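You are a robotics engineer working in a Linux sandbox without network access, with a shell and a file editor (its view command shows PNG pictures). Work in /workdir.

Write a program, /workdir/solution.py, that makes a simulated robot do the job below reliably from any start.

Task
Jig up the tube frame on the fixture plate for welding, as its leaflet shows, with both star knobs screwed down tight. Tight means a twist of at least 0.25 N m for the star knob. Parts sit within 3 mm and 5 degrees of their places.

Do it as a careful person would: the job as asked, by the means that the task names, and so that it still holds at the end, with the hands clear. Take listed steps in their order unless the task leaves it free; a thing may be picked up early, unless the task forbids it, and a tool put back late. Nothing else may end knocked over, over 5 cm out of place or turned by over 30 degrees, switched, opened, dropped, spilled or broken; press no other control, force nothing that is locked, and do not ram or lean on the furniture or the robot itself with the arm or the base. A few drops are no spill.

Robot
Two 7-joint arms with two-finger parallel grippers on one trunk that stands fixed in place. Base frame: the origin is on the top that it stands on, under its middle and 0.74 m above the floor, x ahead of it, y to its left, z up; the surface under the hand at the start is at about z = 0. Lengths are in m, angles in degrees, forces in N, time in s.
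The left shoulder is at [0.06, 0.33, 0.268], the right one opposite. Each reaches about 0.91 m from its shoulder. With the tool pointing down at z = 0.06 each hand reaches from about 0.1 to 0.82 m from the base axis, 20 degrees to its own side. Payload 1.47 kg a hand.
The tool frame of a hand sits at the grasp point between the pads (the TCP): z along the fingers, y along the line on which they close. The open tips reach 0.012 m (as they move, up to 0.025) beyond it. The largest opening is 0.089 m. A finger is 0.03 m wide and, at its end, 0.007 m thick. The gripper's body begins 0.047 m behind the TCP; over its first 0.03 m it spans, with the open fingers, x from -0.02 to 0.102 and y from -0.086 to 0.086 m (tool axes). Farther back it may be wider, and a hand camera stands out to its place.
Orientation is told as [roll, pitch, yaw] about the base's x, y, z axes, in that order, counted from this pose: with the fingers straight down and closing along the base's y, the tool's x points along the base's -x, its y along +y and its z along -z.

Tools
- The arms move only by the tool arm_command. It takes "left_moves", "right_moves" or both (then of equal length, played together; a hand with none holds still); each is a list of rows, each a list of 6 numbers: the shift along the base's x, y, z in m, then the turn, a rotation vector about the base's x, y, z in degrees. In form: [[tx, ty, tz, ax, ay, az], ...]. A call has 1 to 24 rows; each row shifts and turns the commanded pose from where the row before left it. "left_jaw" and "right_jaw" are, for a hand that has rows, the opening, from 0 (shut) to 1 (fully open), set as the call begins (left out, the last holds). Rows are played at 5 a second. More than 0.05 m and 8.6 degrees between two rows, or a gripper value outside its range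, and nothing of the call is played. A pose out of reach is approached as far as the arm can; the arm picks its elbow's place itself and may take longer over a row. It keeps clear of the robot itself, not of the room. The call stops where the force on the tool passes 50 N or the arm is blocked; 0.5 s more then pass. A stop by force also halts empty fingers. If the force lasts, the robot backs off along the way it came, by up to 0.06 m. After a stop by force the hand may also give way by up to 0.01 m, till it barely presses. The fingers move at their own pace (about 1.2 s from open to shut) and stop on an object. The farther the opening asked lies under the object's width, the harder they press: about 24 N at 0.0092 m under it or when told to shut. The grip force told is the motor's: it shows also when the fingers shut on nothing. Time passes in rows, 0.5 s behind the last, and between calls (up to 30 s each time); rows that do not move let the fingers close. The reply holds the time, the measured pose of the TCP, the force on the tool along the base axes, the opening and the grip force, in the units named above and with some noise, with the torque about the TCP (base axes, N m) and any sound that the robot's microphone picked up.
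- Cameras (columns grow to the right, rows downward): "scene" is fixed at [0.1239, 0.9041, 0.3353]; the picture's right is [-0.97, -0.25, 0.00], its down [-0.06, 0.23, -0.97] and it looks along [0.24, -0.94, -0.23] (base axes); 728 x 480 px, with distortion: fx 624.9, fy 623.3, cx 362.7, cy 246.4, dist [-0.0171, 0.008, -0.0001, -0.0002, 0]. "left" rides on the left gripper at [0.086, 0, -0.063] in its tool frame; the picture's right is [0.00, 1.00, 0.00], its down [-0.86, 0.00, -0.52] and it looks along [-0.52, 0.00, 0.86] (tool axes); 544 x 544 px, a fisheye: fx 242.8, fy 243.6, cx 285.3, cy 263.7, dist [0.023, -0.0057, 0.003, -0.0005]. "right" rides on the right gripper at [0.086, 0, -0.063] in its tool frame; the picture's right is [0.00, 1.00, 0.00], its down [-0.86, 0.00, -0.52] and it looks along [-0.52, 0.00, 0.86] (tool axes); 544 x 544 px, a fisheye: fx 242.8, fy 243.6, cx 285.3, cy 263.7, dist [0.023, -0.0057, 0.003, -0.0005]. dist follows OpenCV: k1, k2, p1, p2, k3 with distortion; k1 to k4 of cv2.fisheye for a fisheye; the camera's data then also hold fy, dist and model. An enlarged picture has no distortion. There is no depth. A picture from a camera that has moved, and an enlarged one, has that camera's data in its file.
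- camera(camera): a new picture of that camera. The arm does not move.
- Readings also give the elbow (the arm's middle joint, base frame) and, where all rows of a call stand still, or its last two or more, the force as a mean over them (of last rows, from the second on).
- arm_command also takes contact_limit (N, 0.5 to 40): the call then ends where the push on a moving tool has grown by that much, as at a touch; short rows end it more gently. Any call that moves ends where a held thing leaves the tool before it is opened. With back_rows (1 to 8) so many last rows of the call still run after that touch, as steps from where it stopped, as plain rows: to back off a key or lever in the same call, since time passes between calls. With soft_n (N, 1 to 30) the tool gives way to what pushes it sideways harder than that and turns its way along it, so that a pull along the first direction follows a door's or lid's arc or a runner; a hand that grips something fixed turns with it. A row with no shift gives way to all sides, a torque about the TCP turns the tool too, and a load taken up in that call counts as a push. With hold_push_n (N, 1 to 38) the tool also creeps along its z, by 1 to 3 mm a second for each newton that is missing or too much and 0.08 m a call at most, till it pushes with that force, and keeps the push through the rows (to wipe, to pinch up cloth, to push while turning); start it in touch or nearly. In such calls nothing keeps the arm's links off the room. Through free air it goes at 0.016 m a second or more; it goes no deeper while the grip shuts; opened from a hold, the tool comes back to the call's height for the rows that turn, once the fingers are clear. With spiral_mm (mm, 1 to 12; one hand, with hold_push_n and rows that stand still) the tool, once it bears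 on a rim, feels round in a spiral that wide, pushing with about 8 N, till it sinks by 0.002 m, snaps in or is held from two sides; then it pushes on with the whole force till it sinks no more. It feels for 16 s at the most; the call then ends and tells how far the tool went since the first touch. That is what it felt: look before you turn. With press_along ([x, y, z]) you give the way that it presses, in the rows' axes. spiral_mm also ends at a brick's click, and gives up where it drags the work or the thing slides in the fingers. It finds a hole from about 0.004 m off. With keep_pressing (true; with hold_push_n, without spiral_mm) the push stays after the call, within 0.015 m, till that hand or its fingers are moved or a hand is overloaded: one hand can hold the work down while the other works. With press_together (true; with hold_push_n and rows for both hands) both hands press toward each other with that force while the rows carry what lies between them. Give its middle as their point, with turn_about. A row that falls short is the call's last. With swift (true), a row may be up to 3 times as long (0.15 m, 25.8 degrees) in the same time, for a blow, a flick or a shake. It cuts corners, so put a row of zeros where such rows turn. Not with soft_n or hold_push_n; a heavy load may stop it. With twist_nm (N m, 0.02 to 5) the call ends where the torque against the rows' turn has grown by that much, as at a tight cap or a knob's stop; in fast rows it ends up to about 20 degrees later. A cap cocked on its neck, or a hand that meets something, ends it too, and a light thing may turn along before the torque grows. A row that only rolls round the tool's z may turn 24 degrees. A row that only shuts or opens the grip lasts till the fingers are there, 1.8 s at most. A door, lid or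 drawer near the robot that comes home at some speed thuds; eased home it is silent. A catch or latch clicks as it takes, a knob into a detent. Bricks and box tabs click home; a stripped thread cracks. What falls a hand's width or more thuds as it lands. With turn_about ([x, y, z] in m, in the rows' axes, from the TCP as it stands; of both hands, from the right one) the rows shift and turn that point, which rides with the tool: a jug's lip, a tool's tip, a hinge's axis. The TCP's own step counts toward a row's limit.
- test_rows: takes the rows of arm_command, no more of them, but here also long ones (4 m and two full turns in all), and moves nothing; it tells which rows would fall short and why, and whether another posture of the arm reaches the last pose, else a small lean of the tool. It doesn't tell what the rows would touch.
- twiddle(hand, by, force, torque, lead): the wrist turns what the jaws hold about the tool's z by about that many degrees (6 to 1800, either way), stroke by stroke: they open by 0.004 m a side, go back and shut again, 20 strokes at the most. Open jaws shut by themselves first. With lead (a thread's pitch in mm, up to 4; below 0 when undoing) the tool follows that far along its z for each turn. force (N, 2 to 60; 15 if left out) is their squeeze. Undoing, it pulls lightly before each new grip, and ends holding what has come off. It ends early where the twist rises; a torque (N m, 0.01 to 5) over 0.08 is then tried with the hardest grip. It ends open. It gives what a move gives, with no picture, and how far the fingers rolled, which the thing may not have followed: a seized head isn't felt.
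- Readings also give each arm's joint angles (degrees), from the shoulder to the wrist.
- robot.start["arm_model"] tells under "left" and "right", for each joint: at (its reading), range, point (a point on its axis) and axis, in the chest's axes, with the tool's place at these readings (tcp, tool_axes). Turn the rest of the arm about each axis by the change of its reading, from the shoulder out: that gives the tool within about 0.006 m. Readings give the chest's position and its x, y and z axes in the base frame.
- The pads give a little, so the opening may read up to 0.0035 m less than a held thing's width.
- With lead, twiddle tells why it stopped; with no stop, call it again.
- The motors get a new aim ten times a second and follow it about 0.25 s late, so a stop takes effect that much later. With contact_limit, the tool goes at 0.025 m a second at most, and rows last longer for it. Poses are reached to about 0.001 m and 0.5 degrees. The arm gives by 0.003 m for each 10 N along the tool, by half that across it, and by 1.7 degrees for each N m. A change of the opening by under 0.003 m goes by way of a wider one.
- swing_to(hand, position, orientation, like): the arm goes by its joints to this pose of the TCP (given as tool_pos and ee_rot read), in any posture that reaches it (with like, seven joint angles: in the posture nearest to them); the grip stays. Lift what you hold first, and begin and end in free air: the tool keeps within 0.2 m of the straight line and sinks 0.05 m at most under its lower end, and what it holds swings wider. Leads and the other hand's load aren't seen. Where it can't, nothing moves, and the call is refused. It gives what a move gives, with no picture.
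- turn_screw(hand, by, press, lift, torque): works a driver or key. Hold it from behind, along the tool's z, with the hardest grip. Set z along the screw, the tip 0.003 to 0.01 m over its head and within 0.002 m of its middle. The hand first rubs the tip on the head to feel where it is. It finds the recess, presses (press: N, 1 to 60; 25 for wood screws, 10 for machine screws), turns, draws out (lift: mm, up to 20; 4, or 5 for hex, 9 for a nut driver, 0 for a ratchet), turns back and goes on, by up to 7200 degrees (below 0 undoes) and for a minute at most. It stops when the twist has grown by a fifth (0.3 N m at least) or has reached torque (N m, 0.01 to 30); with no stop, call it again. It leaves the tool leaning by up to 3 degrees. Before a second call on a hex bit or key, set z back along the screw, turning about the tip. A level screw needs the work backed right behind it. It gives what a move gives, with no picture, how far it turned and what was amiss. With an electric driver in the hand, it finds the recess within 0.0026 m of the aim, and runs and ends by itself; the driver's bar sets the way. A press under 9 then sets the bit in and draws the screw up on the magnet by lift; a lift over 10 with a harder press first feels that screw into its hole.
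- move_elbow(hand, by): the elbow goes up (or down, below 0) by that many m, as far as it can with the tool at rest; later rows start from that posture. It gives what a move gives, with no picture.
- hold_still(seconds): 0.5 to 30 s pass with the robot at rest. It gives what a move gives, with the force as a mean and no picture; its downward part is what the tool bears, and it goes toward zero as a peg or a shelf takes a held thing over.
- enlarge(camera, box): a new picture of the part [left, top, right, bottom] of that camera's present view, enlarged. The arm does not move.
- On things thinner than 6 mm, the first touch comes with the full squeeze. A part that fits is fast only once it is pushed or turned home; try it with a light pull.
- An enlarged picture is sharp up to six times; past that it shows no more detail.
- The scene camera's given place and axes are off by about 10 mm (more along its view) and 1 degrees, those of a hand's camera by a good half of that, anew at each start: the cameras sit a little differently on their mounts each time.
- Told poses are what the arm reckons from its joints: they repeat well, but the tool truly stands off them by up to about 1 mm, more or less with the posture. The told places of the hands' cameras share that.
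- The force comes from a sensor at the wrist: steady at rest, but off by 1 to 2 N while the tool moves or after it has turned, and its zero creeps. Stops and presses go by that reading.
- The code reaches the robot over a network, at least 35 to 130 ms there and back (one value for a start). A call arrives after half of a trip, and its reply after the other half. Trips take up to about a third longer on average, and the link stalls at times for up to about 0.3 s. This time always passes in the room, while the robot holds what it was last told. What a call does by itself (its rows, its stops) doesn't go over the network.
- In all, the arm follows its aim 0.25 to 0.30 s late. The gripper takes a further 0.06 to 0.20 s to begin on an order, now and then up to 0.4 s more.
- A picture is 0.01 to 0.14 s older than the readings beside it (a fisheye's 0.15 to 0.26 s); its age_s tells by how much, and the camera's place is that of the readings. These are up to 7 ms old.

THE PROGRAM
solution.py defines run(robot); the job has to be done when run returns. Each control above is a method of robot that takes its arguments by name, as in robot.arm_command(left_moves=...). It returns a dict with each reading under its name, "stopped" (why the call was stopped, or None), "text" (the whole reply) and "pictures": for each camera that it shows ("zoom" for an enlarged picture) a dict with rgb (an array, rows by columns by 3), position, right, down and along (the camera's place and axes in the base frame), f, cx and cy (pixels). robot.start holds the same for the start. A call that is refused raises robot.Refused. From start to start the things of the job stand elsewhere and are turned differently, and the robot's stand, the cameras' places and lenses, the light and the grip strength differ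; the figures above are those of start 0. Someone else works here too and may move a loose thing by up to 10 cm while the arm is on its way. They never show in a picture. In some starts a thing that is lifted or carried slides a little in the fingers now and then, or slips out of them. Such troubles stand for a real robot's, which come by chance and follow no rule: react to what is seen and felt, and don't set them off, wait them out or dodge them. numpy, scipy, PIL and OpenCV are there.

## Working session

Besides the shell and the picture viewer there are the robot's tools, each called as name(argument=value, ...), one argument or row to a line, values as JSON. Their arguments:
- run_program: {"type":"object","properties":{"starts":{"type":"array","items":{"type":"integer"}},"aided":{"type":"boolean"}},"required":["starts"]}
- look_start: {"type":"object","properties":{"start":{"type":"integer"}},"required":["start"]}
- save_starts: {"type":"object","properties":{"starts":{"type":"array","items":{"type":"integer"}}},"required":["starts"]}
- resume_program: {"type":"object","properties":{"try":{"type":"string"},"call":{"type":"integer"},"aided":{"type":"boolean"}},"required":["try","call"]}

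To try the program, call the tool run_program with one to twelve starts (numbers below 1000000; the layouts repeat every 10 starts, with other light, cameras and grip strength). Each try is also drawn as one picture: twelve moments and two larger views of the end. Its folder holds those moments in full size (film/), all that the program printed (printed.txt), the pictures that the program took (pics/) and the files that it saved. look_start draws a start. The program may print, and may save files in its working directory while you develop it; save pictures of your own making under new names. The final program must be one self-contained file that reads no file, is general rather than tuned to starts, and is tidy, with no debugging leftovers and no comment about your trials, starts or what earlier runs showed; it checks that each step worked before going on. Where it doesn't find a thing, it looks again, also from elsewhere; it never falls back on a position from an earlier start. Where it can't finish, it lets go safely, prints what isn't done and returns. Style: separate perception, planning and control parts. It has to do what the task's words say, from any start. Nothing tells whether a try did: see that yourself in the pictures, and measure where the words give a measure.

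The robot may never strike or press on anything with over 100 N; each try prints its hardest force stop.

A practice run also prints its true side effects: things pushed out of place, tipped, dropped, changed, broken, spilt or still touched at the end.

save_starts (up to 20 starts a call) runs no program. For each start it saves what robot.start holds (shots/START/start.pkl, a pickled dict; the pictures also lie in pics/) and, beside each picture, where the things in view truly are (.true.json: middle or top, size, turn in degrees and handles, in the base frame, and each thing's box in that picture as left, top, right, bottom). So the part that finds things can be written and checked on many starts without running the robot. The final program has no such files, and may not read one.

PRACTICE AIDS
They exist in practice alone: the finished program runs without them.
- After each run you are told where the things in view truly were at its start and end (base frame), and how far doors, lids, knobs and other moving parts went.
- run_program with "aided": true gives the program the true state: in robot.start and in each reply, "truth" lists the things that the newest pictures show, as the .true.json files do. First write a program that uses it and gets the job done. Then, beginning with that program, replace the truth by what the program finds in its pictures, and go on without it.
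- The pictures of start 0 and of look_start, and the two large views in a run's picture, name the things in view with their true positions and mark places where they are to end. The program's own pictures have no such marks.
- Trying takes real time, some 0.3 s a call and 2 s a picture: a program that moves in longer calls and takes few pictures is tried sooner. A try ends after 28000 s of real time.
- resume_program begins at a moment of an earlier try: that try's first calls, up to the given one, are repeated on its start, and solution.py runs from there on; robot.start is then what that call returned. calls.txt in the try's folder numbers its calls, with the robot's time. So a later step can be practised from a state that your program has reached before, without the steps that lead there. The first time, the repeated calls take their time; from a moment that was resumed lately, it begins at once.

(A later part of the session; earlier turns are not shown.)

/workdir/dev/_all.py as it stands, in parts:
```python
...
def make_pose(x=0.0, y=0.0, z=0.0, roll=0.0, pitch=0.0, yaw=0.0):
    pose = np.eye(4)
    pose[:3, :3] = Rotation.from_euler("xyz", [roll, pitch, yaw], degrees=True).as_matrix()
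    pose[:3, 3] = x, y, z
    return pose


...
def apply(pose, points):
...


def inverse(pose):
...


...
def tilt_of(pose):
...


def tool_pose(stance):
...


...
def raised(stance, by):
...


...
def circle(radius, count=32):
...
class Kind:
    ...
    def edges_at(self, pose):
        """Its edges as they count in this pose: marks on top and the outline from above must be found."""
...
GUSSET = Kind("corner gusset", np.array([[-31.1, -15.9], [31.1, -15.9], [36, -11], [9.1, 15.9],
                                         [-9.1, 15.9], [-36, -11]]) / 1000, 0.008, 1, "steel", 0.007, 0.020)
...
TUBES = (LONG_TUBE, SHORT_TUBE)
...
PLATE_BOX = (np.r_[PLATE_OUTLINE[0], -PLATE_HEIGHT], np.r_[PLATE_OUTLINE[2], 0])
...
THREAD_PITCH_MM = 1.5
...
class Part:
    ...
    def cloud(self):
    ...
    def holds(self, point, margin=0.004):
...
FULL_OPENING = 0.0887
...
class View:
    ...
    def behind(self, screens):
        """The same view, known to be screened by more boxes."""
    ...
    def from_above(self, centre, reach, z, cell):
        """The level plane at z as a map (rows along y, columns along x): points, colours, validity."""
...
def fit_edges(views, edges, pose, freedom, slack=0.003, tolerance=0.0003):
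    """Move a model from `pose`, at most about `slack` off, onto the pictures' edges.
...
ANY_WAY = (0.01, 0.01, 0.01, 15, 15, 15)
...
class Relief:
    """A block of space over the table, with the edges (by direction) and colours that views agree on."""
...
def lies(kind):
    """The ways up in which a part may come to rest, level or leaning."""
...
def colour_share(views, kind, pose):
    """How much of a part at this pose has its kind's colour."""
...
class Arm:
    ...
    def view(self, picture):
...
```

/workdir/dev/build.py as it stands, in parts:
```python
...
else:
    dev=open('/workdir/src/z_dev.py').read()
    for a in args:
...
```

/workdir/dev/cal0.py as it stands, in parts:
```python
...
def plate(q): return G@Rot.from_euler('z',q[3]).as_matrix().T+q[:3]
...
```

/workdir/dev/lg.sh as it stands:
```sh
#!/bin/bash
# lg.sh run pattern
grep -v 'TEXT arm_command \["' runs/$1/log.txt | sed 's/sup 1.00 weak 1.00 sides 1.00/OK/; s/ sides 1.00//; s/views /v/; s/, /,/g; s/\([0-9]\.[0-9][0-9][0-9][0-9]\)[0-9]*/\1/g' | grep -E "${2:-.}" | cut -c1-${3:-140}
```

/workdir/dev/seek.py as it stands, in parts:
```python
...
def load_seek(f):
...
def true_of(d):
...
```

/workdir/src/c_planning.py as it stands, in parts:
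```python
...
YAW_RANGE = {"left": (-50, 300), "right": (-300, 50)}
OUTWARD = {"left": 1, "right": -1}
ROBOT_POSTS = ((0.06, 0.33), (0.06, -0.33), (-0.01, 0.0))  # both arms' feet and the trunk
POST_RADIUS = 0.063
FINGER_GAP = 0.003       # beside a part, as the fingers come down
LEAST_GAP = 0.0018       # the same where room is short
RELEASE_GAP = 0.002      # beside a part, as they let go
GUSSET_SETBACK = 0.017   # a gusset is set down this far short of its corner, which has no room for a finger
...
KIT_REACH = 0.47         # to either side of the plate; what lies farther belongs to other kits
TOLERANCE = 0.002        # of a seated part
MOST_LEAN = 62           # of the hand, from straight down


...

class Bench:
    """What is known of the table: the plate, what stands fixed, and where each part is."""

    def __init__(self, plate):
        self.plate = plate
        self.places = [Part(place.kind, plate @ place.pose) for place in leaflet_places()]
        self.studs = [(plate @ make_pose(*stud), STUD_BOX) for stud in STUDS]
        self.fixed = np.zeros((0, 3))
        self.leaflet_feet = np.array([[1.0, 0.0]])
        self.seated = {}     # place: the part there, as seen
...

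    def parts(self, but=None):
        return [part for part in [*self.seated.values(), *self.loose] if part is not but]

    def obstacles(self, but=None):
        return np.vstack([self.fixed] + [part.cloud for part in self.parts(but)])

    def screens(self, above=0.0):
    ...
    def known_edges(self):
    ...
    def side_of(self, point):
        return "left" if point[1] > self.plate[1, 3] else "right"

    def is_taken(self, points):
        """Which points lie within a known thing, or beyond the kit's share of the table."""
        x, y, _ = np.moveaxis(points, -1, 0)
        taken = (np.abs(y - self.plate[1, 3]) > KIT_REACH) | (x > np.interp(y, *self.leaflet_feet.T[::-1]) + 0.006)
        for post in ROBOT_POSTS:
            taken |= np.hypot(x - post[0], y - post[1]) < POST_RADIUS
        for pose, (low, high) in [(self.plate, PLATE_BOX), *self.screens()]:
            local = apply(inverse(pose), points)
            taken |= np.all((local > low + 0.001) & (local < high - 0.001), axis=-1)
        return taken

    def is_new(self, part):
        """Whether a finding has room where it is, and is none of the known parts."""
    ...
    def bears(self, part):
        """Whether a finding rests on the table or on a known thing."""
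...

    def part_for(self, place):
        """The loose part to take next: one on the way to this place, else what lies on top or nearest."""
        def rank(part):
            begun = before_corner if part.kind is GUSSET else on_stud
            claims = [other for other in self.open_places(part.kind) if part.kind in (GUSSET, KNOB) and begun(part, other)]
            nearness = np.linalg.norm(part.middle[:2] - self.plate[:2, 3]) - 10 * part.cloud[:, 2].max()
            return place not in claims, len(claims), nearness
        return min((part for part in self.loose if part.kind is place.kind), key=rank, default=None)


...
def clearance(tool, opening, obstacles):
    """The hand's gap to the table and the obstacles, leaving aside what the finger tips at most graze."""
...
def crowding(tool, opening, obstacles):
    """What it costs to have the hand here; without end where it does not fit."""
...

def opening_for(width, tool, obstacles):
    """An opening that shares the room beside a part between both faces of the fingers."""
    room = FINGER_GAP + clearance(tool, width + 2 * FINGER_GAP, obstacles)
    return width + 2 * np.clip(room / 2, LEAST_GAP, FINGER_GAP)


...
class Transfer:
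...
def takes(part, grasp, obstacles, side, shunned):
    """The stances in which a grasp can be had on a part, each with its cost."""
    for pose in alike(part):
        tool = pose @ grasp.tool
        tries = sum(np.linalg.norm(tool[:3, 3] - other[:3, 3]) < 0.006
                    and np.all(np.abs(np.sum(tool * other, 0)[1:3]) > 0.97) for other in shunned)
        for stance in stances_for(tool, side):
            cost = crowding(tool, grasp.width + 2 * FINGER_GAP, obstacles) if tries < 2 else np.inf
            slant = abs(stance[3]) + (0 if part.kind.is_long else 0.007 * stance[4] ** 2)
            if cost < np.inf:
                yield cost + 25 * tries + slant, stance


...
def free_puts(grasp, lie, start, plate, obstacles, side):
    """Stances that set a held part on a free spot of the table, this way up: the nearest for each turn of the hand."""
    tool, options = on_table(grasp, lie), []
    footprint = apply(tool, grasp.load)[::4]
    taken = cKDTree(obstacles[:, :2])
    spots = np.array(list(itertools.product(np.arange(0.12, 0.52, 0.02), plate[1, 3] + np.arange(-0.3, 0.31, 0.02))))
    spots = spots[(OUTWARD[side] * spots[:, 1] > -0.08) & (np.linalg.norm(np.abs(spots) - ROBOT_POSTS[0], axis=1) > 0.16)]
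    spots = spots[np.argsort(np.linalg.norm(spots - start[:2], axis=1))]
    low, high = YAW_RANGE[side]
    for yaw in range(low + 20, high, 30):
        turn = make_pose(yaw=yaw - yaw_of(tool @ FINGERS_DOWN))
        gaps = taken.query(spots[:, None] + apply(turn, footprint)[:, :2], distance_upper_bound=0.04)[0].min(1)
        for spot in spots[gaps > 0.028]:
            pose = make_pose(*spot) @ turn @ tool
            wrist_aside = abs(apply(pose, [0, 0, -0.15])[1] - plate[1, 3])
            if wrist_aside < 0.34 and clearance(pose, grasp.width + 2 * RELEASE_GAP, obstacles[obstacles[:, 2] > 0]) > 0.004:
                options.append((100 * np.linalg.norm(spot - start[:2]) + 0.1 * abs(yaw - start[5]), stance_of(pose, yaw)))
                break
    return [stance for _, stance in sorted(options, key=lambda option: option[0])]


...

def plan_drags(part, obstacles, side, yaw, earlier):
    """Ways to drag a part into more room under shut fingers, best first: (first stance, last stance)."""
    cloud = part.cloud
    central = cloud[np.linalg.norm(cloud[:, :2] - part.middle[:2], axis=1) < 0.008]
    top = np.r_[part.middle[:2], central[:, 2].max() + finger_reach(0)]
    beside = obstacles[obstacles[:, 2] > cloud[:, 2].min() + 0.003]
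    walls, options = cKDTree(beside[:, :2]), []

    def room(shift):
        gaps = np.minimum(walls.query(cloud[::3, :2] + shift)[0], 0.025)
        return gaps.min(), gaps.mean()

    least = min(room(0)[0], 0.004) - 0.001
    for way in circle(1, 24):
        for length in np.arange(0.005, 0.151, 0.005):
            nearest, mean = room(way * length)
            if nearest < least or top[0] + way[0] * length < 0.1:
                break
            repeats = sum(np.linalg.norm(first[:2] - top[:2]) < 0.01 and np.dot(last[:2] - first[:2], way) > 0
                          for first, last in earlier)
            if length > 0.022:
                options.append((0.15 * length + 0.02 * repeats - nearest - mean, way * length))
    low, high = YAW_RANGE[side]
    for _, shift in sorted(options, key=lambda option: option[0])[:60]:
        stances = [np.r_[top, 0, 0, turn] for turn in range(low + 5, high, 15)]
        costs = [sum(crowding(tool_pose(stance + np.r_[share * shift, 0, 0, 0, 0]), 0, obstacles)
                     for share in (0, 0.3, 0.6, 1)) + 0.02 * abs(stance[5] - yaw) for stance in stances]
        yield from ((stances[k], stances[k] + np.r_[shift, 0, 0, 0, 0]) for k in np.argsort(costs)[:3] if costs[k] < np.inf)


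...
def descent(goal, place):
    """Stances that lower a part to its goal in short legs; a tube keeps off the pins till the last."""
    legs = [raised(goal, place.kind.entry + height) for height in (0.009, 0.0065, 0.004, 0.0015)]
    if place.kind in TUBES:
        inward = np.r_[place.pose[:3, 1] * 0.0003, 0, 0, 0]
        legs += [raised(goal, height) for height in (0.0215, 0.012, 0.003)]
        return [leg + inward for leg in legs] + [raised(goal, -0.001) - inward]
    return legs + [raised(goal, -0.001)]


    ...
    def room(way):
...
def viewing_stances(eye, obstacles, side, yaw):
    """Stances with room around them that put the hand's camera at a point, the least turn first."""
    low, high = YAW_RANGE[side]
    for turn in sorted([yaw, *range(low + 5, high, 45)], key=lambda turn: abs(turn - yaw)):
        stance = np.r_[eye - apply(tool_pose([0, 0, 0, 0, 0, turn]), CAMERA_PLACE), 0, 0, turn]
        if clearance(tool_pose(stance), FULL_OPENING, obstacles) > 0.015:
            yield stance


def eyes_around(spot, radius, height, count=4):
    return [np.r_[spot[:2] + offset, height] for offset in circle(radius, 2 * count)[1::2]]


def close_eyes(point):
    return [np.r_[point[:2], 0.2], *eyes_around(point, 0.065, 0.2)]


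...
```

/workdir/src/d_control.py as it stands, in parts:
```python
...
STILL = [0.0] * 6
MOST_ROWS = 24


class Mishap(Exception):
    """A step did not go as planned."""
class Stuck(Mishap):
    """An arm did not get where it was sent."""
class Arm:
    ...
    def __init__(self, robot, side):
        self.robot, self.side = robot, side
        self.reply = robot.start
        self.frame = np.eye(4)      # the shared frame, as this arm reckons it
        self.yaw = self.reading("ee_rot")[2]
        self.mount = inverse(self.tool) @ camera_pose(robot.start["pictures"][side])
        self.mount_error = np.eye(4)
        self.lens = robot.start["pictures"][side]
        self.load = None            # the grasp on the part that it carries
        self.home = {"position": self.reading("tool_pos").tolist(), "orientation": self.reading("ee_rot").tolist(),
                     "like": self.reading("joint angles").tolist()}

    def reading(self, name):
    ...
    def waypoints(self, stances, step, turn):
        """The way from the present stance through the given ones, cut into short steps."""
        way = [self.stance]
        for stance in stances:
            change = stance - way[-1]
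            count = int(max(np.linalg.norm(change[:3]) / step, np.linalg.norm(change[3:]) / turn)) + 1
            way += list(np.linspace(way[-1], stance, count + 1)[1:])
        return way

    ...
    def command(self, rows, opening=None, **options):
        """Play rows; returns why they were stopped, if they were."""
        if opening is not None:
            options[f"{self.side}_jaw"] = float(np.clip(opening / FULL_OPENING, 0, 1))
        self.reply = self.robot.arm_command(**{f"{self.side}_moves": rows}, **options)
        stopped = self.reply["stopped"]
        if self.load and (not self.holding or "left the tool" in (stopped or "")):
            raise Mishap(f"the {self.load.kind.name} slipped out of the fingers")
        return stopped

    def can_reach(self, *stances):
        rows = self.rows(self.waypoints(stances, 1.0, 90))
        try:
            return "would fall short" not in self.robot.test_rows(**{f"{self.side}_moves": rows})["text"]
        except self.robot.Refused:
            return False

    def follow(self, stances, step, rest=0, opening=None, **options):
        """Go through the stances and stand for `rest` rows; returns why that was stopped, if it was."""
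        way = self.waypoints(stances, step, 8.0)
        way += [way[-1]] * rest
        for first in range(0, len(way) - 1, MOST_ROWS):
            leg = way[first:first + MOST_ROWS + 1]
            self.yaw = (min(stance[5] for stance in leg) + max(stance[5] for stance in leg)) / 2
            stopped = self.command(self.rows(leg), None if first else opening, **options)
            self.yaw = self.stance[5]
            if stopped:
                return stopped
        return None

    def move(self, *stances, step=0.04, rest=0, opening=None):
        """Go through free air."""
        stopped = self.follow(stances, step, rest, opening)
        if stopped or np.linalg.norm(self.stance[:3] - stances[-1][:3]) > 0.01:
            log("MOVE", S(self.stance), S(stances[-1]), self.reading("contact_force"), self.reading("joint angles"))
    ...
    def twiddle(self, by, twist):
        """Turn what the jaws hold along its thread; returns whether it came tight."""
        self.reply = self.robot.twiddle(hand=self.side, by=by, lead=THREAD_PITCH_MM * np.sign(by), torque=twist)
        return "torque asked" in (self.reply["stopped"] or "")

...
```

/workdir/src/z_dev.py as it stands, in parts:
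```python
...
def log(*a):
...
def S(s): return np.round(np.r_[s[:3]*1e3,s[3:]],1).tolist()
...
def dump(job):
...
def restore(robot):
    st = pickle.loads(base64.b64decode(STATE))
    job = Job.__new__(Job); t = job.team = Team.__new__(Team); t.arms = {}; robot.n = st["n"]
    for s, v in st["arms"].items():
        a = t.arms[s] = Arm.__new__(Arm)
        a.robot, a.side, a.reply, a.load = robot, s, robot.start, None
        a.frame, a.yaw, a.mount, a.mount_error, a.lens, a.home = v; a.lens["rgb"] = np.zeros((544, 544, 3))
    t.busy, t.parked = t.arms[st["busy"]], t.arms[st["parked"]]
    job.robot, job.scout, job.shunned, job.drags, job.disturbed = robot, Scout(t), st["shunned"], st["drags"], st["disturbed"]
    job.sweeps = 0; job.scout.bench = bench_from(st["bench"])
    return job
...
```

View /workdir/dev/a.png

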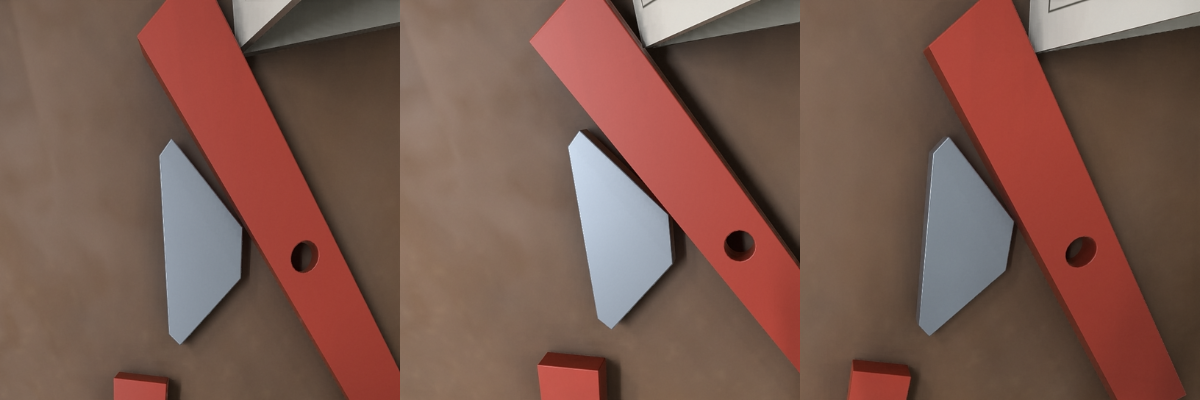

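```bash
cd /workdir && dev/lg.sh 019_start26 "." 190 | grep -v "TEXT\|options" | awk '$1>=925 && $1<=990' | grep -v "review stop"| head -24; echo; for r in 27 29; do dev/lg.sh 019_start$r "started|  pull|twiddled|  twist|MISHAP.*knob|lowered" 200 | tail -14| grep -v "lowered" ; echo; done; grep -h "before grasp\|inspect" runs/019*/log.txt | grep -E "\(\[-?[4-9]\.|, -?[4-9]\.[0-9]+, -?[0-9.]+\]" | cut -c1-120 | head -20
```

```text
925 1400   inspect ([2.2,0.23,-0.21],-1.11,0.0) sup 1.00 weak 1.00 sides 0.33 v0
928 1403   inspect ([1.64,0.37,-0.41],-0.96,0.0) sup 1.00 weak 1.00 sides 0.67 v1
931 1404   inspect ([1.97,0.38,-0.31],-0.97,0.0) sup 1.00 weak 1.00 sides 0.50 v0
934 1406   inspect ([1.88,0.43,-0.09],-1.13,0.0) sup 1.00 weak 1.00 sides 0.67 v1
934 1406 STEP 12 clamp bar 3
946 1415   review long tube ([0.78,-0.6,-0.38],0.04,1.26) sup 0.91 weak 0.75 v4
946 1415   review short tube ([1.03,-0.64,-0.47],-1.23,2.2) sup 0.87 weak 0.50 v4
946 1415   review short tube ([-0.04,-0.96,-0.92],1.17,1.48) sup 0.96 weak 0.86 v2
946 1415   review corner gusset ([-0.58,-0.8,-0.62],-0.28,0.94) sup 0.98 weak 0.92 v3
946 1415   review long tube ([-2.07,0.19,-0.33],-0.33,1.67) OK v3
946 1415   review corner gusset ([1.87,0.11,-0.3],-1.11,1.44) sup 1.00 weak 1.00 sides 0.67 v2
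947 1415   chose right [440.4,-270.4,27.0,0.0,-0.0,-88.1] [326.5,63.9,80.9,0.0,0.0,0.1] 0
949 1421   before grasp ([-0.15,-0.03,-0.12],-0.38,0.0) sup 0.43 weak 0.21 v0 0.031 0.01
953 1425   down [0.5,-0.6,9.2,0.1,-0.1,0.4] True [-1.  -1.5  1.6]
953 1425 MISHAP the fingers met something on their way to the clamp bar
954 1426 STEP 12 clamp bar 4
966 1434 SEARCH clamp bar [ 0.44  -0.27   0.006] TRUE [([457,-350,6],0)]
966 1434   strays clamp bar 4 [([458,-352,5],0,'m1.30 s1.00 w1.00'),([465,-355,32],18,'m0.61 s0.53 w0.26')]
981 1460   close TRUE [([457,-350,6],0)]
981 1460   strays clamp bar 5 [([458,-352,6],0,'m1.30 s1.00 w1.00')]

957 1535   started [-0.4,-0.6,-1.1,-0.1,0.0,-299.9] [-5.9  0.2  5.2] [ 0.25 -0.34  0.04]
958 1536   pull [-0.4,-0.6,-1.1,-0.1,-0.1,-299.9] False [ 0.7 -4.1 -2.6]
969 1563   started [7.0,4.7,0.3,-0.3,-0.1,-300.0] [-2.9 -0.3  3.5] [ 0.19 -0.35 -0.02]
970 1564   pull [6.5,5.0,1.9,-0.3,-0.1,-300.0] False [-0.4  0.  -0.5]
981 1590   started [4.0,3.2,-0.9,-0.4,0.1,-300.0] [-2.9  0.1  4.2] [ 0.09 -0.49 -0.05]
982 1591   pull [2.6,3.2,0.8,-0.4,0.2,-300.0] False [ 0.4  0.  -0.6]
985 1602 MISHAP the star knob did not go into its place
1036 1713   started [-0.0,-0.1,-1.4,0.0,-0.4,-300.0] [-2.4  1.3  5.8] [-0.01  0.08  0.05]
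1037 1714   pull [-0.0,-0.1,-1.4,0.0,-0.4,-300.0] True [-0.7  0.2  0.5]
1040 1841   twiddled [0.9,0.6,2.1,-0.6,0.0,-197.5] the twist at the wrist rose to the torque asked for [0.01 0.01 0.  ]
1042 1844   twist 0.0387 [0.1,-0.0,0.0,0.1,0.1,-0.4] stopped in row 3 (right hand): the torque grew by the amount asked; the commanded pose is now the measured one [ 0.2   0.13 -0.08]

718 1042   started [-0.5,-0.5,-1.3,-0.2,-0.2,-299.9] [-2.  -0.1  5.5] [0.36 0.18 0.02]
719 1043   pull [-0.5,-0.4,-1.3,-0.1,-0.3,-299.9] False [ 3.5 -1.3 -4.6]
777 1244   twiddled [0.4,-0.3,0.9,0.3,1.2,91.7] the twist at the wrist rose to the torque asked for [ 0.57  0.14 -0.02]
779 1247   twist 0.0391 [0.0,0.0,0.0,0.0,-0.0,-0.4] stopped in row 3 (left hand): the torque grew by the amount asked; the commanded pose is now the measured one [ 0.01 -0.03 -0.09]
833 1303   started [0.4,0.4,-1.4,0.2,-0.1,-300.1] [-0.2 -0.5  2.4] [0.36 0.14 0.03]
834 1304   pull [0.4,0.4,-1.3,0.1,-0.1,-300.1] False [ 1.9 -2.  -4.4]
846 1330   started [-0.9,-0.7,-1.2,0.3,0.0,-299.7] [-1.7  0.4  5.9] [0.41 0.19 0.02]
847 1331   pull [-0.9,-0.7,-1.2,0.3,-0.1,-299.7] False [ 1.4 -2.1 -4.2]
891 1515   twiddled [0.7,0.6,-0.6,0.1,0.1,101.0] the twist at the wrist rose to the torque asked for [ 0.12 -0.03  0.11]
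893 1518   twist 0.0396 [-0.1,0.1,0.0,0.0,0.0,-0.6] stopped in row 3 (right hand): the torque grew by the amount asked; the commanded pose is now the measured one [ 0.12 -0.2  -0.12]

1339 2003   before grasp ([-6.4, -1.06, -0.45], -0.63, 0.01) sup 0.81 weak 0.65 sides 1.00 views 1 0.03 0.004
446 691   inspect ([-5.09, 2.31, 0.07], 2.19, 0.0) sup 1.00 weak 1.00 sides 1.00 views 1
449 693   inspect ([-5.17, 2.56, 0.2], 2.15, 0.0) sup 0.99 weak 0.98 sides 1.00 views 1
569 894   inspect ([-4.67, 3.79, 0.4], 1.19, 0.02) sup 0.81 weak 0.43 sides 1.00 views 1
572 896   inspect ([-4.43, 3.78, -0.04], 1.15, 0.02) sup 0.73 weak 0.00 sides 1.00 views 1
575 898   inspect ([-4.76, 3.86, 0.04], 1.18, 0.02) sup 0.74 weak 0.14 sides 1.00 views 1
579 901   inspect ([4.26, 3.58, 0.33], -0.04, 0.0) sup 1.00 weak 1.00 sides 1.00 views 1
582 903   inspect ([4.21, 3.65, -0.3], -0.09, 0.01) sup 1.00 weak 1.00 sides 1.00 views 1
862 1323   inspect ([-4.11, 1.0, -0.12], -0.92, 0.01) sup 0.95 weak 0.86 sides 0.75 views 1
670 956   inspect ([-5.51, -0.67, -0.28], -0.63, 0.01) sup 0.68 weak 0.50 sides 1.00 views 0
855 1304   inspect ([-7.99, 0.44, -0.49], -0.34, 0.01) sup 0.84 weak 0.56 sides 0.50 views 0
```

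```bash
cd /workdir && dev/lg.sh 019_start25 "." 200 | grep -v "TEXT\|review\|options" | awk '$1>=880' | grep -E "STEP|chose|drag|SEARCH|before|shut|MISHAP|down" | head -50; echo; dev/lg.sh 019_start28 "SEARCH|strays|chose|close" 200 | head -8
```

```text
944 1392   chose right [371.8,-182.1,43.9,0.0,0.0,5.0] [378.3,-206.3,43.9,0.0,0.0,5.0] 0
948 1398   drag from [0.2,-0.4,-0.3,0.1,0.1,0.3]
949 1400   dragged [8.8,-23.6,-0.1,0.3,-0.3,0.3] [6.5,-24.1,0.0,0.0,0.0,0.0] [ 0.7 -0.6  8.3]
950 1400 STEP 10 corner gusset 3
962 1410 SEARCH corner gusset [ 0.381 -0.206  0.044] TRUE [([385,-216,13],20)]
990 1467   chose right [375.6,-135.0,44.6,0.0,0.0,5.0] [435.7,-74.9,44.6,0.0,0.0,5.0] 0
994 1485   drag from [-0.3,-0.0,-2.2,-0.1,0.3,-0.0]
995 1490   dragged [55.0,55.0,-12.9,-0.2,0.5,-0.1] [60.1,60.1,0.0,0.0,0.0,0.0] stopped in row 17 (right hand): the force on the tool passed its limit at 50 N (the readings are from after the stop); th
996 1491 STEP 10 corner gusset 4
1008 1500 SEARCH corner gusset [ 0.431 -0.08   0.032] TRUE [([429,-91,4],180)]
1036 1555   chose right [389.5,-220.6,33.5,-18.8,7.7,-112.3] [363.9,52.2,59.6,0.0,0.0,45.0] 0
1038 1560   before grasp ([-0.4,-0.4,-0.63],0.13,0.48) OK v1 0.0359 0.0142
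1042 1565   down [0.1,0.7,0.8,0.0,0.1,-0.1] False [-0.3  0.7  1.1]
1043 1566   shut 0.032 0.0318
1056 1584 STEP 10 corner gusset 5
1057 1584   chose right [352.1,76.6,59.5,0.0,0.0,45.2] [366.9,61.9,60.3,0.0,0.0,45.0] 0
1066 1595 STEP 11 corner gusset 1
1067 1595   chose right [428.3,-90.7,32.5,0.0,0.0,35.0] [440.8,-69.0,32.5,0.0,0.0,35.0] 0
1071 1613   drag from [-0.1,-0.1,-0.8,-0.2,0.2,0.2]
1072 1615   dragged [13.0,22.4,-0.7,-0.3,0.1,0.3] [12.5,21.7,0.0,0.0,0.0,0.0] [-2.2 -3.3 10.2]
1073 1616 STEP 11 corner gusset 2
1085 1625 SEARCH corner gusset [ 0.441 -0.068  0.032] TRUE [([443,-69,4],180)]
1113 1675   chose right [441.5,-68.5,25.4,-1.0,-0.0,37.5] [288.2,178.0,59.6,0.0,0.0,45.0] 0
1115 1679   before grasp ([0.56,-0.08,-0.08],-0.13,0.0) OK v1 0.0378 0.007
1119 1684   down [-0.4,1.1,0.6,-0.1,-0.5,-0.4] False [-0.1 -0.2 -0.2]
1120 1685   shut 0.032 0.0318
1132 1699 STEP 11 corner gusset 3
1134 1703   chose left [300.8,153.2,59.6,0.0,0.0,45.1] [285.1,168.3,60.3,0.0,0.0,45.0] 0
1146 1716 STEP 12 clamp bar 1
1160 1732   chose right [507.7,-119.2,26.7,0.0,0.0,-89.9] [326.0,165.1,80.9,0.0,0.0,-0.0] 0
1162 1736   before grasp ([-0.29,0.21,0.19],-0.04,0.0) OK v1 0.031 0.01
1166 1741   down [0.7,0.5,0.4,0.1,-0.0,-0.4] False [ 0.1  0.  -0.2]
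1167 1742   shut 0.025 0.025
1180 1759 STEP 13 clamp bar 1
1181 1759   chose right [448.2,-200.2,26.8,0.0,-0.0,-92.5] [326.0,65.1,80.9,0.0,0.0,-180.0] 0
1183 1764   before grasp ([-0.33,-0.04,0.04],-0.06,0.0) OK v1 0.031 0.01
1187 1769   down [-0.3,-0.1,0.7,-0.0,-0.4,-0.3] False [ 0.2  0.  -0.1]
1188 1770   shut 0.025 0.025
1200 1785 STEP 14 clamp washer 1
1201 1785   chose right [332.9,-110.1,36.6,0.0,-0.0,-180.0] [326.0,165.1,90.9,0.0,0.0,-180.0] 0
1203 1788   before grasp ([0.28,-0.23,0.14],0.72,0.01) sup 0.77 weak 0.62 v1 0.03 0.004
1203 1788 MISHAP the clamp washer is not where it was
1204 1790 STEP 14 clamp washer 2
1216 1798 SEARCH clamp washer [ 0.333 -0.11   0.014] TRUE [([320,-106,11],23)]
1244 1837   chose right [318.6,-106.0,40.8,0.0,0.0,-250.0] [423.6,-106.0,40.8,0.0,0.0,-250.0] 0
1248 1859   drag from [0.5,0.4,-1.3,0.1,-0.0,0.2]
1249 1860   dragged [10.2,1.0,-0.7,0.3,0.1,-0.0] [105.0,0.0,0.0,0.0,0.0,0.0] stopped in row 4 (right hand): the force on the tool passed its limit at 50 N (the readings are from after the stop); the c
1250 1862 STEP 14 clamp washer 3
1262 1870 SEARCH clamp washer [ 0.329 -0.105  0.04 ] TRUE [([318,-106,10],21)]
1290 1913   chose right [316.9,-106.0,39.3,0.0,0.0,-250.0] [316.9,-256.0,39.3,0.0,0.0,-250.0] 0

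37 73   chose right [278.9,-191.6,54.9,0.0,0.0,0.0] [326.2,138.4,65.2,0.0,0.0,0.1] 0
57 110   chose right [226.9,-191.9,55.0,0.0,0.0,0.0] [426.2,88.5,65.2,0.0,0.0,0.1] 0
77 135   chose right [279.0,-243.6,54.6,0.0,0.0,0.0] [226.2,88.3,65.2,0.0,0.0,0.1] 0
101 162 SEARCH stop pin [0.24  0.005 0.152] TRUE [([245,84,47],90)]
101 162   strays stop pin 4 [([244,45,36],28,'m0.68 s0.58 w0.34'),([244,79,47],120,'m0.65 s0.56 w0.31'),([231,95,36],36,'m0.64 s0.54 w0.36')]
113 188 SEARCH stop pin [ 0.19  -0.097  0.03 ] TRUE [([245,84,47],90)]
113 188   strays stop pin 4 [([240,55,31],13,'m0.83 s0.70 w0.44'),([76,-258,37],160,'m0.83 s0.68 w0.50'),([328,-272,32],173,'m0.77 s0.63 w0.48')]
128 219   close TRUE [([245,84,47],90)]
```

```bash
cd /workdir && cat dev/common.py | head -30; cat dev/t14.py; ls runs/01[789]*/seek_*.pkl | wc -l; python3 - <<'E'
exec(open('/workdir/dev/seek.py').read().split("if __name__")[0])
d=load_seek('/workdir/runs/019_start28/seek_0128.pkl'); print(d['spot'])
fs=sorted(glob.glob('/workdir/runs/019_start28/seek_*.pkl'))
ims=[]
for f in fs:
    d=load_seek(f)
    if d['hint'] is None and abs(d['spot'][0]-0.19)<0.01 and d['spot'][1]<-0.25 and d['views']:
        for v in d['views'][:2]:
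            pts,col,val=v.from_above(np.array([0.12,-0.3]),0.2,0.0,0.001)
            col=np.uint8(np.clip(col,0,255)).copy()
            for r in (0.063,0.095): cv2.circle(col,(int((0.06+0.08)*1000),int((-0.33+0.5)*1000)),int(r*1000),(0,255,0),1)
            ims.append(col[::-1,:,::-1]); print(v.camera[:3,3])
        break
cv2.imwrite('/workdir/dev/a.png',np.hstack(ims))
E
```

```text
import sys, json, pickle, glob, time, os
src=''.join(open(f).read() for f in sorted(glob.glob('/workdir/src/[a-y]_*.py')))
exec(compile(src,'/workdir/dev/_all.py','exec'))
open('/workdir/dev/_all.py','w').write(src)
def loadpic(f):
    d=json.load(open(f[:-4]+'.json')); d={k:(np.array(v) if isinstance(v,list) else v) for k,v in d.items()}
    d['rgb']=cv2.imread(f)[:,:,::-1].copy(); return d
def mount_of(s,h):
    d=pickle.load(open(f'/workdir/shots/{s%10}/start.pkl','rb'))
    return inverse(tool_pose(np.r_[d[h+'_tool_pos'],d[h+'_ee_rot']]))@camera_pose(d['pictures'][h])
def mkview(p,mount,err=np.eye(4),opening=0.0887):
    c=camera_pose(p); return View(p,c@err,c@inverse(mount),opening)
def draw(view,items,scale=2):
    im=cv2.resize(view.image[:,:,::-1].clip(0,255).astype(np.uint8),None,fx=scale,fy=scale,interpolation=cv2.INTER_CUBIC)
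    for edges,pose,col in items:
        pts,_,_,_=measure_edges(view,edges,pose,2)
        if len(pts):
            for u in view.project(apply(pose,pts["point"])):
                cv2.circle(im,tuple(np.rint(((u+0.5)*scale-0.5)*8).astype(int).tolist()),8,col,-1,cv2.LINE_AA,3)
    return im
def P(pose):
    return np.round(pose[:3,3]*1e3,2).tolist(), round(float(yaw_of(pose)),2), round(float(tilt_of(pose)),2)
def F(ft): return (*P(ft.pose),'sup %.2f weak %.2f sides %.2f views %d'%(ft.support,ft.weakest,ft.sides,ft.views))
def runviews(run):
    st=pickle.load(open(sorted(glob.glob(f'/workdir/runs/{run}/state_*.pkl'))[0],'rb'))
    def V(name,side=None,op=0.0887):
        side=side or name.split('_')[1]; frame,yaw,mount,err,lens=st['arms'][side]
        p=loadpic(f'/workdir/runs/{run}/pics/{name}.png'); c=inverse(frame)@camera_pose(p); return View(p,c@err,c@inverse(mount),op)
    return st,V
def grid(ims,n,f='/workdir/dev/a.png',sz=None):
exec(open('/workdir/dev/common.py').read()); exec(open('/workdir/dev/dset.py').read())
def S(s): return np.round(np.r_[s[:3]*1e3,s[3:]]).astype(int).tolist()
for i in map(int,sys.argv[1:]):
    d=load_drop(FS[i]); t=truth_of(d); kind=d['kind']
    st=pickle.load(open(os.path.dirname(FS[i])+'/state_00.pkl','rb')); dz=make_pose(z=PLATE_HEIGHT-d['plate'][2,3])
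    b=Bench(dz@d['plate']); b.loose=[Part(BY[n],dz@p) for n,p in st['loose']]; b.map_fixed_things(d['feet'])
    b.loose=[Part(p.kind,dz@p.pose) for p in d['loose']+d['placed']]
    fits=pickle.load(open(f'/tmp/fit_{i}.pkl','rb'))
    ps=[Part(kind,dz@p).right_way_up() for p,s,w in fits]
    part=min(ps,key=lambda p:np.linalg.norm(p.middle-t[0]['centre'])) if t else ps[0]
    b.loose.append(part); side=b.side_of(part.middle); ob=b.obstacles(part)
    place=[p for p in b.places if p.kind is kind][0]
    if kind is GUSSET: place=Part(kind,place.pose@make_pose(y=-GUSSET_SETBACK))
    ob2=np.vstack([b.fixed]+[p.cloud for p in b.parts(part) if np.linalg.norm(p.middle-place.middle)>0.01])
    t0=time.time(); A=plan_transfers(part,place,ob2,side,0,[]); t1=time.time()
    B=[] if A else list(itertools.islice(plan_set_asides(part,b.plate,ob,side,0,[]),80)); t2=time.time()
    C=[] if A or B else list(itertools.islice(plan_drags(part,ob,side,0,[]),80)); t3=time.time()
    best=('direct',S(A[0].take)) if A else ('aside',S(B[0].take),S(B[0].put),len(B)) if B else ('drag',S(C[0][0]),S(C[0][1]-C[0][0])[:2]) if C else 'NONE'
    print(i,kind.name[-4:],round(tilt_of(part.pose)),np.round(part.middle*1e3).astype(int).tolist(),'UNDER' if b.uppermost(part) is not part else '',best,round(t1-t0),round(t2-t1),round(t3-t2),flush=True)
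378
[0.23953538 0.05516256 0.0310645 ]
[ 0.24560847 -0.25162075  0.24152506]
[ 0.13240292 -0.25055021  0.24162739]
```

View /workdir/dev/a.png

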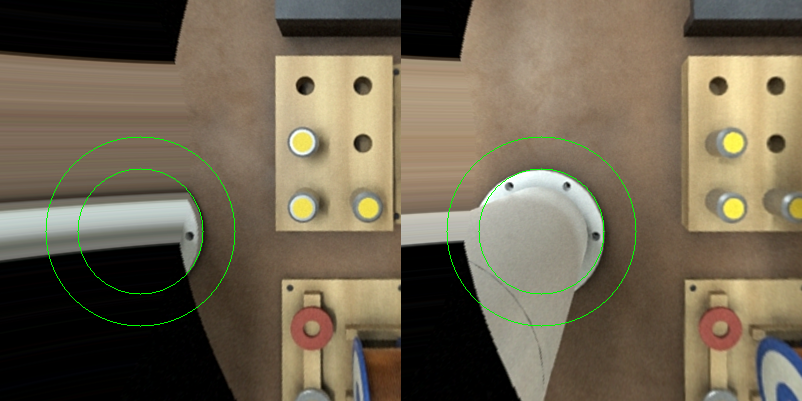

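```bash
cd /workdir && cp -r src dev/src_v2 && python3 - <<'E'
import re
p='/workdir/src/c_planning.py'; s=open(p).read()
s=s.replace("taken |= np.hypot(x - post[0], y - post[1]) < POST_RADIUS\n","taken |= np.hypot(x - post[0], y - post[1]) < POST_RADIUS + 0.025\n")
open(p,'w').write(s)
E
cat > dev/t16.py <<'E'
exec(open('/workdir/dev/seek.py').read().split("if __name__")[0])
def rscore(relief,kind,pose):
    edges, shaded = kind.edges_at(pose), kind.edges[kind.edges["smooth"] & (abs(pose[2, 2]) < 0.8)]
    edges = np.concatenate([edges[(edges["side"] >= 0) & ~edges["smooth"]], shaded[shaded["faces"][:, 0] @ pose[2, :3] > 0]])
    w=np.bincount(edges["side"])[edges["side"]] ** -0.5; w/=w.sum(); rows=relief.shape[1]
    cell=lambda pts: np.clip(np.rint((apply(pose,pts)-relief.origin)/relief.step).astype(int)@[1,rows,rows*rows],0,len(relief.colour)-1)
    along = edges["tangent"] @ pose[:2, :3].T @ [1, 1j]
    di=np.rint(np.angle(along)/np.pi*12).astype(int)%12
    e=np.array([relief.edges[k][c] for k,c in zip(di,cell(edges["point"]))])@w/250
    c=relief.colour[cell(kind.core)].mean()/250
    return e,c
def feats(d):
    views,kind,bench,centre=d['views'],d['kind'],d['bench'],d['spot']; close=d['hint'] is not None; reach=0.02 if close else 0.16
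    cell = float(np.clip(kind.radius / 12, 0.002, 0.004))
    relief = Relief(views, kind.colour, centre, reach + kind.span + 3 * cell, cell, bench.known_edges(), bench.is_taken)
    matches = sorted((match for lie in lies(kind) for match in relief.matches(kind, lie, 10)), key=lambda match: -match[0])
    views = [view.behind([(bench.plate, PLATE_BOX)]) for view in views]; out=[]
    for rank,(score,pose) in enumerate([(0,d['hint'])]*close+matches[:60 if close else 150]):
        fit=fit_edges(views, kind.edges_at(pose), pose, ANY_WAY, 0.004, 0.0005)
        if fit.support<=0.45: continue
        s1=fit.support
        fit=fit_edges(views, kind.edges_at(fit.pose), fit.pose, ANY_WAY, 0.002, 0.0005); p=Part(kind,fit.pose)
        if fit.sides>0.6 and bench.is_new(p) and bench.bears(p):
            out.append(dict(rank=rank,score=score,s1=s1,pose=fit.pose,mid=p.middle,tilt=tilt_of(fit.pose),merit=fit.merit,support=fit.support,weakest=fit.weakest,sides=fit.sides,nv=fit.views,col=colour_share(views,kind,fit.pose),rs=rscore(relief,kind,fit.pose)))
    return out
fs=sorted(glob.glob('/workdir/runs/01[789]*/seek_*.pkl')); k=int(sys.argv[1]); os.makedirs('/tmp/ft',exist_ok=True)
for f in fs[k::2]:
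    d=load_seek(f)
    if len(d['views'])<2 or d['kind'].is_long: continue
    o='/tmp/ft/'+f.split('/')[-2]+f[-9:]
    if os.path.exists(o): continue
    pickle.dump(dict(kind=d['kind'].name,close=d['hint'] is not None,spot=d['spot'],true=true_of(d),nviews=len(d['views']),c=feats(d)),open(o,'wb'))
E
export OMP_NUM_THREADS=1; (nohup python3 dev/t16.py 0 > /tmp/t16a.txt 2>&1 &) ; sleep 3; (nohup python3 dev/t16.py 1 > /tmp/t16b.txt 2>&1 &); sleep 60; ls /tmp/ft | wc -l; cat /tmp/t16?.txt
```

```text
12
```

```bash
cd /workdir && python3 - <<'E'
def edit(p, pairs):
    s=open(p).read()
    for a,b in pairs:
        assert s.count(a)==1,(p,s.count(a),a)
        s=s.replace(a,b)
    open(p,'w').write(s)

edit('src/d_control.py',[
('''MOST_ROWS = 24
''','''MOST_ROWS = 24
GRAIN = np.array([0.0008, 0.0008, 0.0008, 0.3, 0.3, 0.3])  # of the motors' aim; misses under it are hardly chased
UNCHASED = np.array([0.65, 0.65, 0.65, 1, 1, 1])
'''),
('''        self.load = None            # the grasp on the part that it carries
''','''        self.load = None            # the grasp on the part that it carries
        self.slack = np.zeros(6)    # how far it stands off the stance that it is reckoned to be aimed at
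'''),
('''        way = [self.stance]
''','''        way = [self.stance - self.slack]
'''),
('''        way += [way[-1]] * rest
''','''        way += [way[-1]] * rest
        self.slack = np.zeros(6)
'''),
('''                return stopped
        return None

    def move(self, *stances, step=0.04, rest=0, opening=None):
        """Go through free air."""
        stopped = self.follow(stances, step, rest, opening)
        if stopped or np.linalg.norm(self.stance[:3] - stances[-1][:3]) > 0.01:
            log("MOVE", S(self.stance), S(stances[-1]), self.reading("contact_force"), self.reading("joint angles"))
            raise Stuck(f"the {self.side} arm did not get through: {stopped}")

    def feel(self, *stances, force=5.0):
        """Go slowly, making up at each stance for the arm's lag; returns whether a touch ended it."""
        return any(self.follow([stance], 0.005, contact_limit=force) for stance in stances)
''','''                return stopped
        miss = self.stance - way[-1]
        self.slack = UNCHASED * miss * (np.abs(miss) < GRAIN)
        return None

    def check_arrival(self, stance):
        miss = np.abs(self.stance - stance) / GRAIN
        if miss.max() > (4 if "out of reach" in self.reply["text"] else 16):
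            log("SHORT", S(self.stance), S(stance), self.reading("contact_force"), self.reading("joint angles"))
            raise Stuck(f"the {self.side} arm fell short")

    def move(self, *stances, step=0.04, rest=0, opening=None):
        """Go through free air."""
        if self.follow(stances, step, rest, opening):
            log("BLOCKED", S(self.stance), S(stances[-1]), self.reading("contact_force"), self.reading("joint angles"))
            raise Stuck(f"the {self.side} arm was blocked")
        self.check_arrival(stances[-1])

    def feel(self, *stances, force=5.0):
        """Go slowly, making up at each stance for the arm's sag; returns whether a touch ended it."""
        for stance in stances:
            if self.follow([stance], 0.005, contact_limit=force):
                return True
            self.check_arrival(stance)
        return False
'''),
('''        self.reply = self.robot.twiddle(hand=self.side, by=by, lead=THREAD_PITCH_MM * np.sign(by), torque=twist)
''','''        roll = self.reading("joint angles")[6]
        self.reply = self.robot.twiddle(hand=self.side, by=by, lead=THREAD_PITCH_MM * np.sign(by), torque=twist)
        self.yaw += OUTWARD[self.side] * (self.reading("joint angles")[6] - roll)
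'''),
])

edit('src/c_planning.py',[
('''POST_RADIUS = 0.063
''','''POST_RADIUS = 0.063
SHOULDER = np.array([0.06, 0.33, 0.268])  # the left one
WRIST = (0.0, 0.0, -0.247)                # in the tool's frame
'''),
('''TOLERANCE = 0.002        # of a seated part
''','''TOLERANCE = 0.002        # of a seated part
LAST_TOLERANCE = 0.0028  # of one that will not sit better
'''),
('''    def parts(self, but=None):
        return [part for part in [*self.seated.values(), *self.loose] if part is not but]

    def obstacles(self, but=None):
        return np.vstack([self.fixed] + [part.cloud for part in self.parts(but)])
''','''    def parts(self, *but):
        return [part for part in [*self.seated.values(), *self.loose] if part not in but]

    def obstacles(self, *but):
        return np.vstack([self.fixed] + [part.cloud for part in self.parts(*but)])

    def loose_near(self, points, distance):
        tree = cKDTree(points[:, :2])
        return [part for part in self.loose if tree.query(part.cloud[:, :2])[0].min() < distance]
'''),
('''        return "left" if point[1] > self.plate[1, 3] else "right"
''','''        return "left" if point[1] > self.plate[1, 3] else "right"

    def sides_for(self, point):
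        """The arms that may work at a point: the nearer one first, unless it would have to fold up."""
        sides = sorted(OUTWARD, key=lambda side: side != self.side_of(point))
        if abs(point[1]) < 0.23 and from_feet(point) < 0.2:
            return sides[::-1]
        return sides if abs(point[1]) < 0.3 else sides[:1]
'''),
('''    def part_for(self, place):''','''    def target_for(self, place):
        """Where to set a part down: a gusset short of its corner, a tube midway between its neighbours' mitres."""
        if place.kind is GUSSET:
            return Part(GUSSET, place.pose @ make_pose(y=-GUSSET_SETBACK))
        shift = 0.0
        for end, (other, part) in itertools.product((-1, 1), self.seated.items()):
            mitre = [end * (place.kind.radius - 0.01), 0, 0]
            if place.kind in TUBES and other.kind in TUBES and other.holds(apply(place.pose, mitre)):
                x, y, _ = apply(inverse(place.pose) @ part.pose @ inverse(other.pose) @ place.pose, mitre) - mitre
                shift += (x + end * y) / 2
        return Part(place.kind, place.pose @ make_pose(x=np.clip(shift, -0.001, 0.001)))

    def part_for(self, place):'''),
('''class Bench:
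''','''def from_feet(points):
    """How far points are from the nearer arm's foot, seen from above."""
    return np.hypot(points[..., 0] - SHOULDER[0], np.abs(points[..., 1]) - SHOULDER[1])


class Bench:
'''),
('''def opening_for(''','''def cramp(tool, side):
    """What it costs to fold the arm up for this pose; without end where it would press on itself."""
    span = np.linalg.norm(apply(tool, WRIST) - SHOULDER * [1, OUTWARD[side], 1])
    return np.inf if span < 0.155 else (max(0.0, 0.22 - span) / 0.01) ** 2


def opening_for('''),
('''            cost = crowding(tool, grasp.width + 2 * FINGER_GAP, obstacles) if tries < 2 else np.inf
''','''            cost = cramp(tool, side) + crowding(tool, grasp.width + 2 * FINGER_GAP, obstacles) if tries < 2 else np.inf
'''),
('''(np.linalg.norm(np.abs(spots) - ROBOT_POSTS[0], axis=1) > 0.16)]''','''(from_feet(spots) > 0.22)]'''),
('''            if wrist_aside < 0.34 and clearance(''','''            if wrist_aside < 0.34 and not cramp(pose, side) and clearance('''),
('''def plan_drags(part, obstacles, side, yaw, earlier):''','''def plan_drags(part, plate, obstacles, side, yaw, earlier):'''),
('''        gaps = np.minimum(walls.query(cloud[::3, :2] + shift)[0], 0.025)
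        return gaps.min(), gaps.mean()

    least = min(room(0)[0], 0.004) - 0.001
    for way in circle(1, 24):
        for length in np.arange(0.005, 0.151, 0.005):
            nearest, mean = room(way * length)
            if nearest < least or top[0] + way[0] * length < 0.1:
                break
            repeats = sum(np.linalg.norm(first[:2] - top[:2]) < 0.01 and np.dot(last[:2] - first[:2], way) > 0
                          for first, last in earlier)
            if length > 0.022:
                options.append((0.15 * length + 0.02 * repeats - nearest - mean, way * length))
    low, high = YAW_RANGE[side]
    for _, shift in sorted(options, key=lambda option: option[0])[:60]:
        stances = [np.r_[top, 0, 0, turn] for turn in range(low + 5, high, 15)]
        costs = [sum(crowding(tool_pose(stance + np.r_[share * shift, 0, 0, 0, 0]), 0, obstacles)
                     for share in (0, 0.3, 0.6, 1)) + 0.02 * abs(stance[5] - yaw) for stance in stances]
        yield from ((stances[k], stances[k] + np.r_[shift, 0, 0, 0, 0]) for k in np.argsort(costs)[:3] if costs[k] < np.inf)
''','''        """The share of the part that touches something, and a measure of the room around it."""
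        gaps = np.minimum(walls.query(cloud[:, :2] + shift)[0], 0.025)
        return np.mean(gaps < 0.003), gaps.min() + gaps.mean()

    touching, first_room = room(0)
    for way in circle(1, 48):
        repeats = sum(np.linalg.norm(first[:2] - top[:2]) < 0.01 and np.dot(last[:2] - first[:2], way) > 0
                      for first, last in earlier)
        gains = [(0.0, 0.0)]
        for length in np.arange(0.004, 0.12, 0.004):
            (x, y), (touches, new_room) = top[:2] + way * length, room(way * length)
            astray = x < min(top[0], 0.12) or abs(y - plate[1, 3]) > max(abs(top[1] - plate[1, 3]), 0.34)
            if astray or touches > 1.2 * touching + 0.2 / np.sqrt(len(cloud)):
                break
            gains.append((new_room - first_room - 0.1 * length, length))
        gain, length = max(gains)
        options += [(0.02 * repeats - gain, np.r_[way * length, 0, 0, 0, 0])] * bool(gain > 0.003)
    low, high = YAW_RANGE[side]
    for _, shift in sorted(options, key=lambda option: option[0]):
        stances = [np.r_[top, 0, 0, turn] for turn in range(low + 5, high, 15)]
        ways = [[tool_pose(along) for along in np.linspace(stance, stance + shift, 8)] for stance in stances]
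        costs = [sum(cramp(tool, side) + crowding(tool, 0, obstacles) for tool in way) + 0.02 * abs(stance[5] - yaw)
                 for stance, way in zip(stances, ways)]
        yield from ((stances[k], stances[k] + shift) for k in np.argsort(costs)[:3] if costs[k] < np.inf)
'''),
('''    """Stances that lower a part to its goal in short legs; a tube keeps off the pins till the last."""''',
 '''    """Stances that lower a part to its goal in short legs; a tube clears the pins' tops, then slides down along them."""'''),
('''        inward = np.r_[place.pose[:3, 1] * 0.0003, 0, 0, 0]
        legs += [raised(goal, height) for height in (0.0215, 0.012, 0.003)]
        return [leg + inward for leg in legs] + [raised(goal, -0.001) - inward]
''','''        inward = np.r_[place.pose[:3, 1] * 0.0004, 0, 0, 0]
        return ([leg + 2 * inward for leg in [*legs, raised(goal, 0.0235)]]
                + [raised(goal, height) - inward for height in (0.0225, 0.017, -0.001)])
'''),
('''        if clearance(tool_pose(stance), FULL_OPENING, obstacles) > 0.015:
            yield stance
''','''        if stance[0] > 0.1 and from_feet(stance) > 0.18 and clearance(tool_pose(stance), FULL_OPENING, obstacles) > 0.015:
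            yield stance
'''),
('''def eyes_around(spot, radius, height, count=4):
    return [np.r_[spot[:2] + offset, height] for offset in circle(radius, 2 * count)[1::2]]


def close_eyes(point):
    return [np.r_[point[:2], 0.2], *eyes_around(point, 0.065, 0.2)]
''','''def eye_over(spot, height):
    """A place for the camera over a spot, or as near it as the arms' feet allow."""
    eye = np.r_[spot[:2], height]
    while from_feet(eye) < 0.125:
        eye[0] += 0.005
    return eye


def eyes_around(spot, radius, height):
    return [eye_over(spot[:2] + offset, height) for offset in circle(radius, 8)[1::2]]


def close_eyes(point):
    return [eye_over(point, 0.2), *eyes_around(point, 0.065, 0.2)]
'''),
])
edit('src/z_dev.py',[("a.robot, a.side, a.reply, a.load = robot, s, robot.start, None","a.robot, a.side, a.reply, a.load, a.slack = robot, s, robot.start, None, np.zeros(6)")])
E
ls /tmp/ft | wc -l; cat /tmp/t16?.txt
```

```text
61
```

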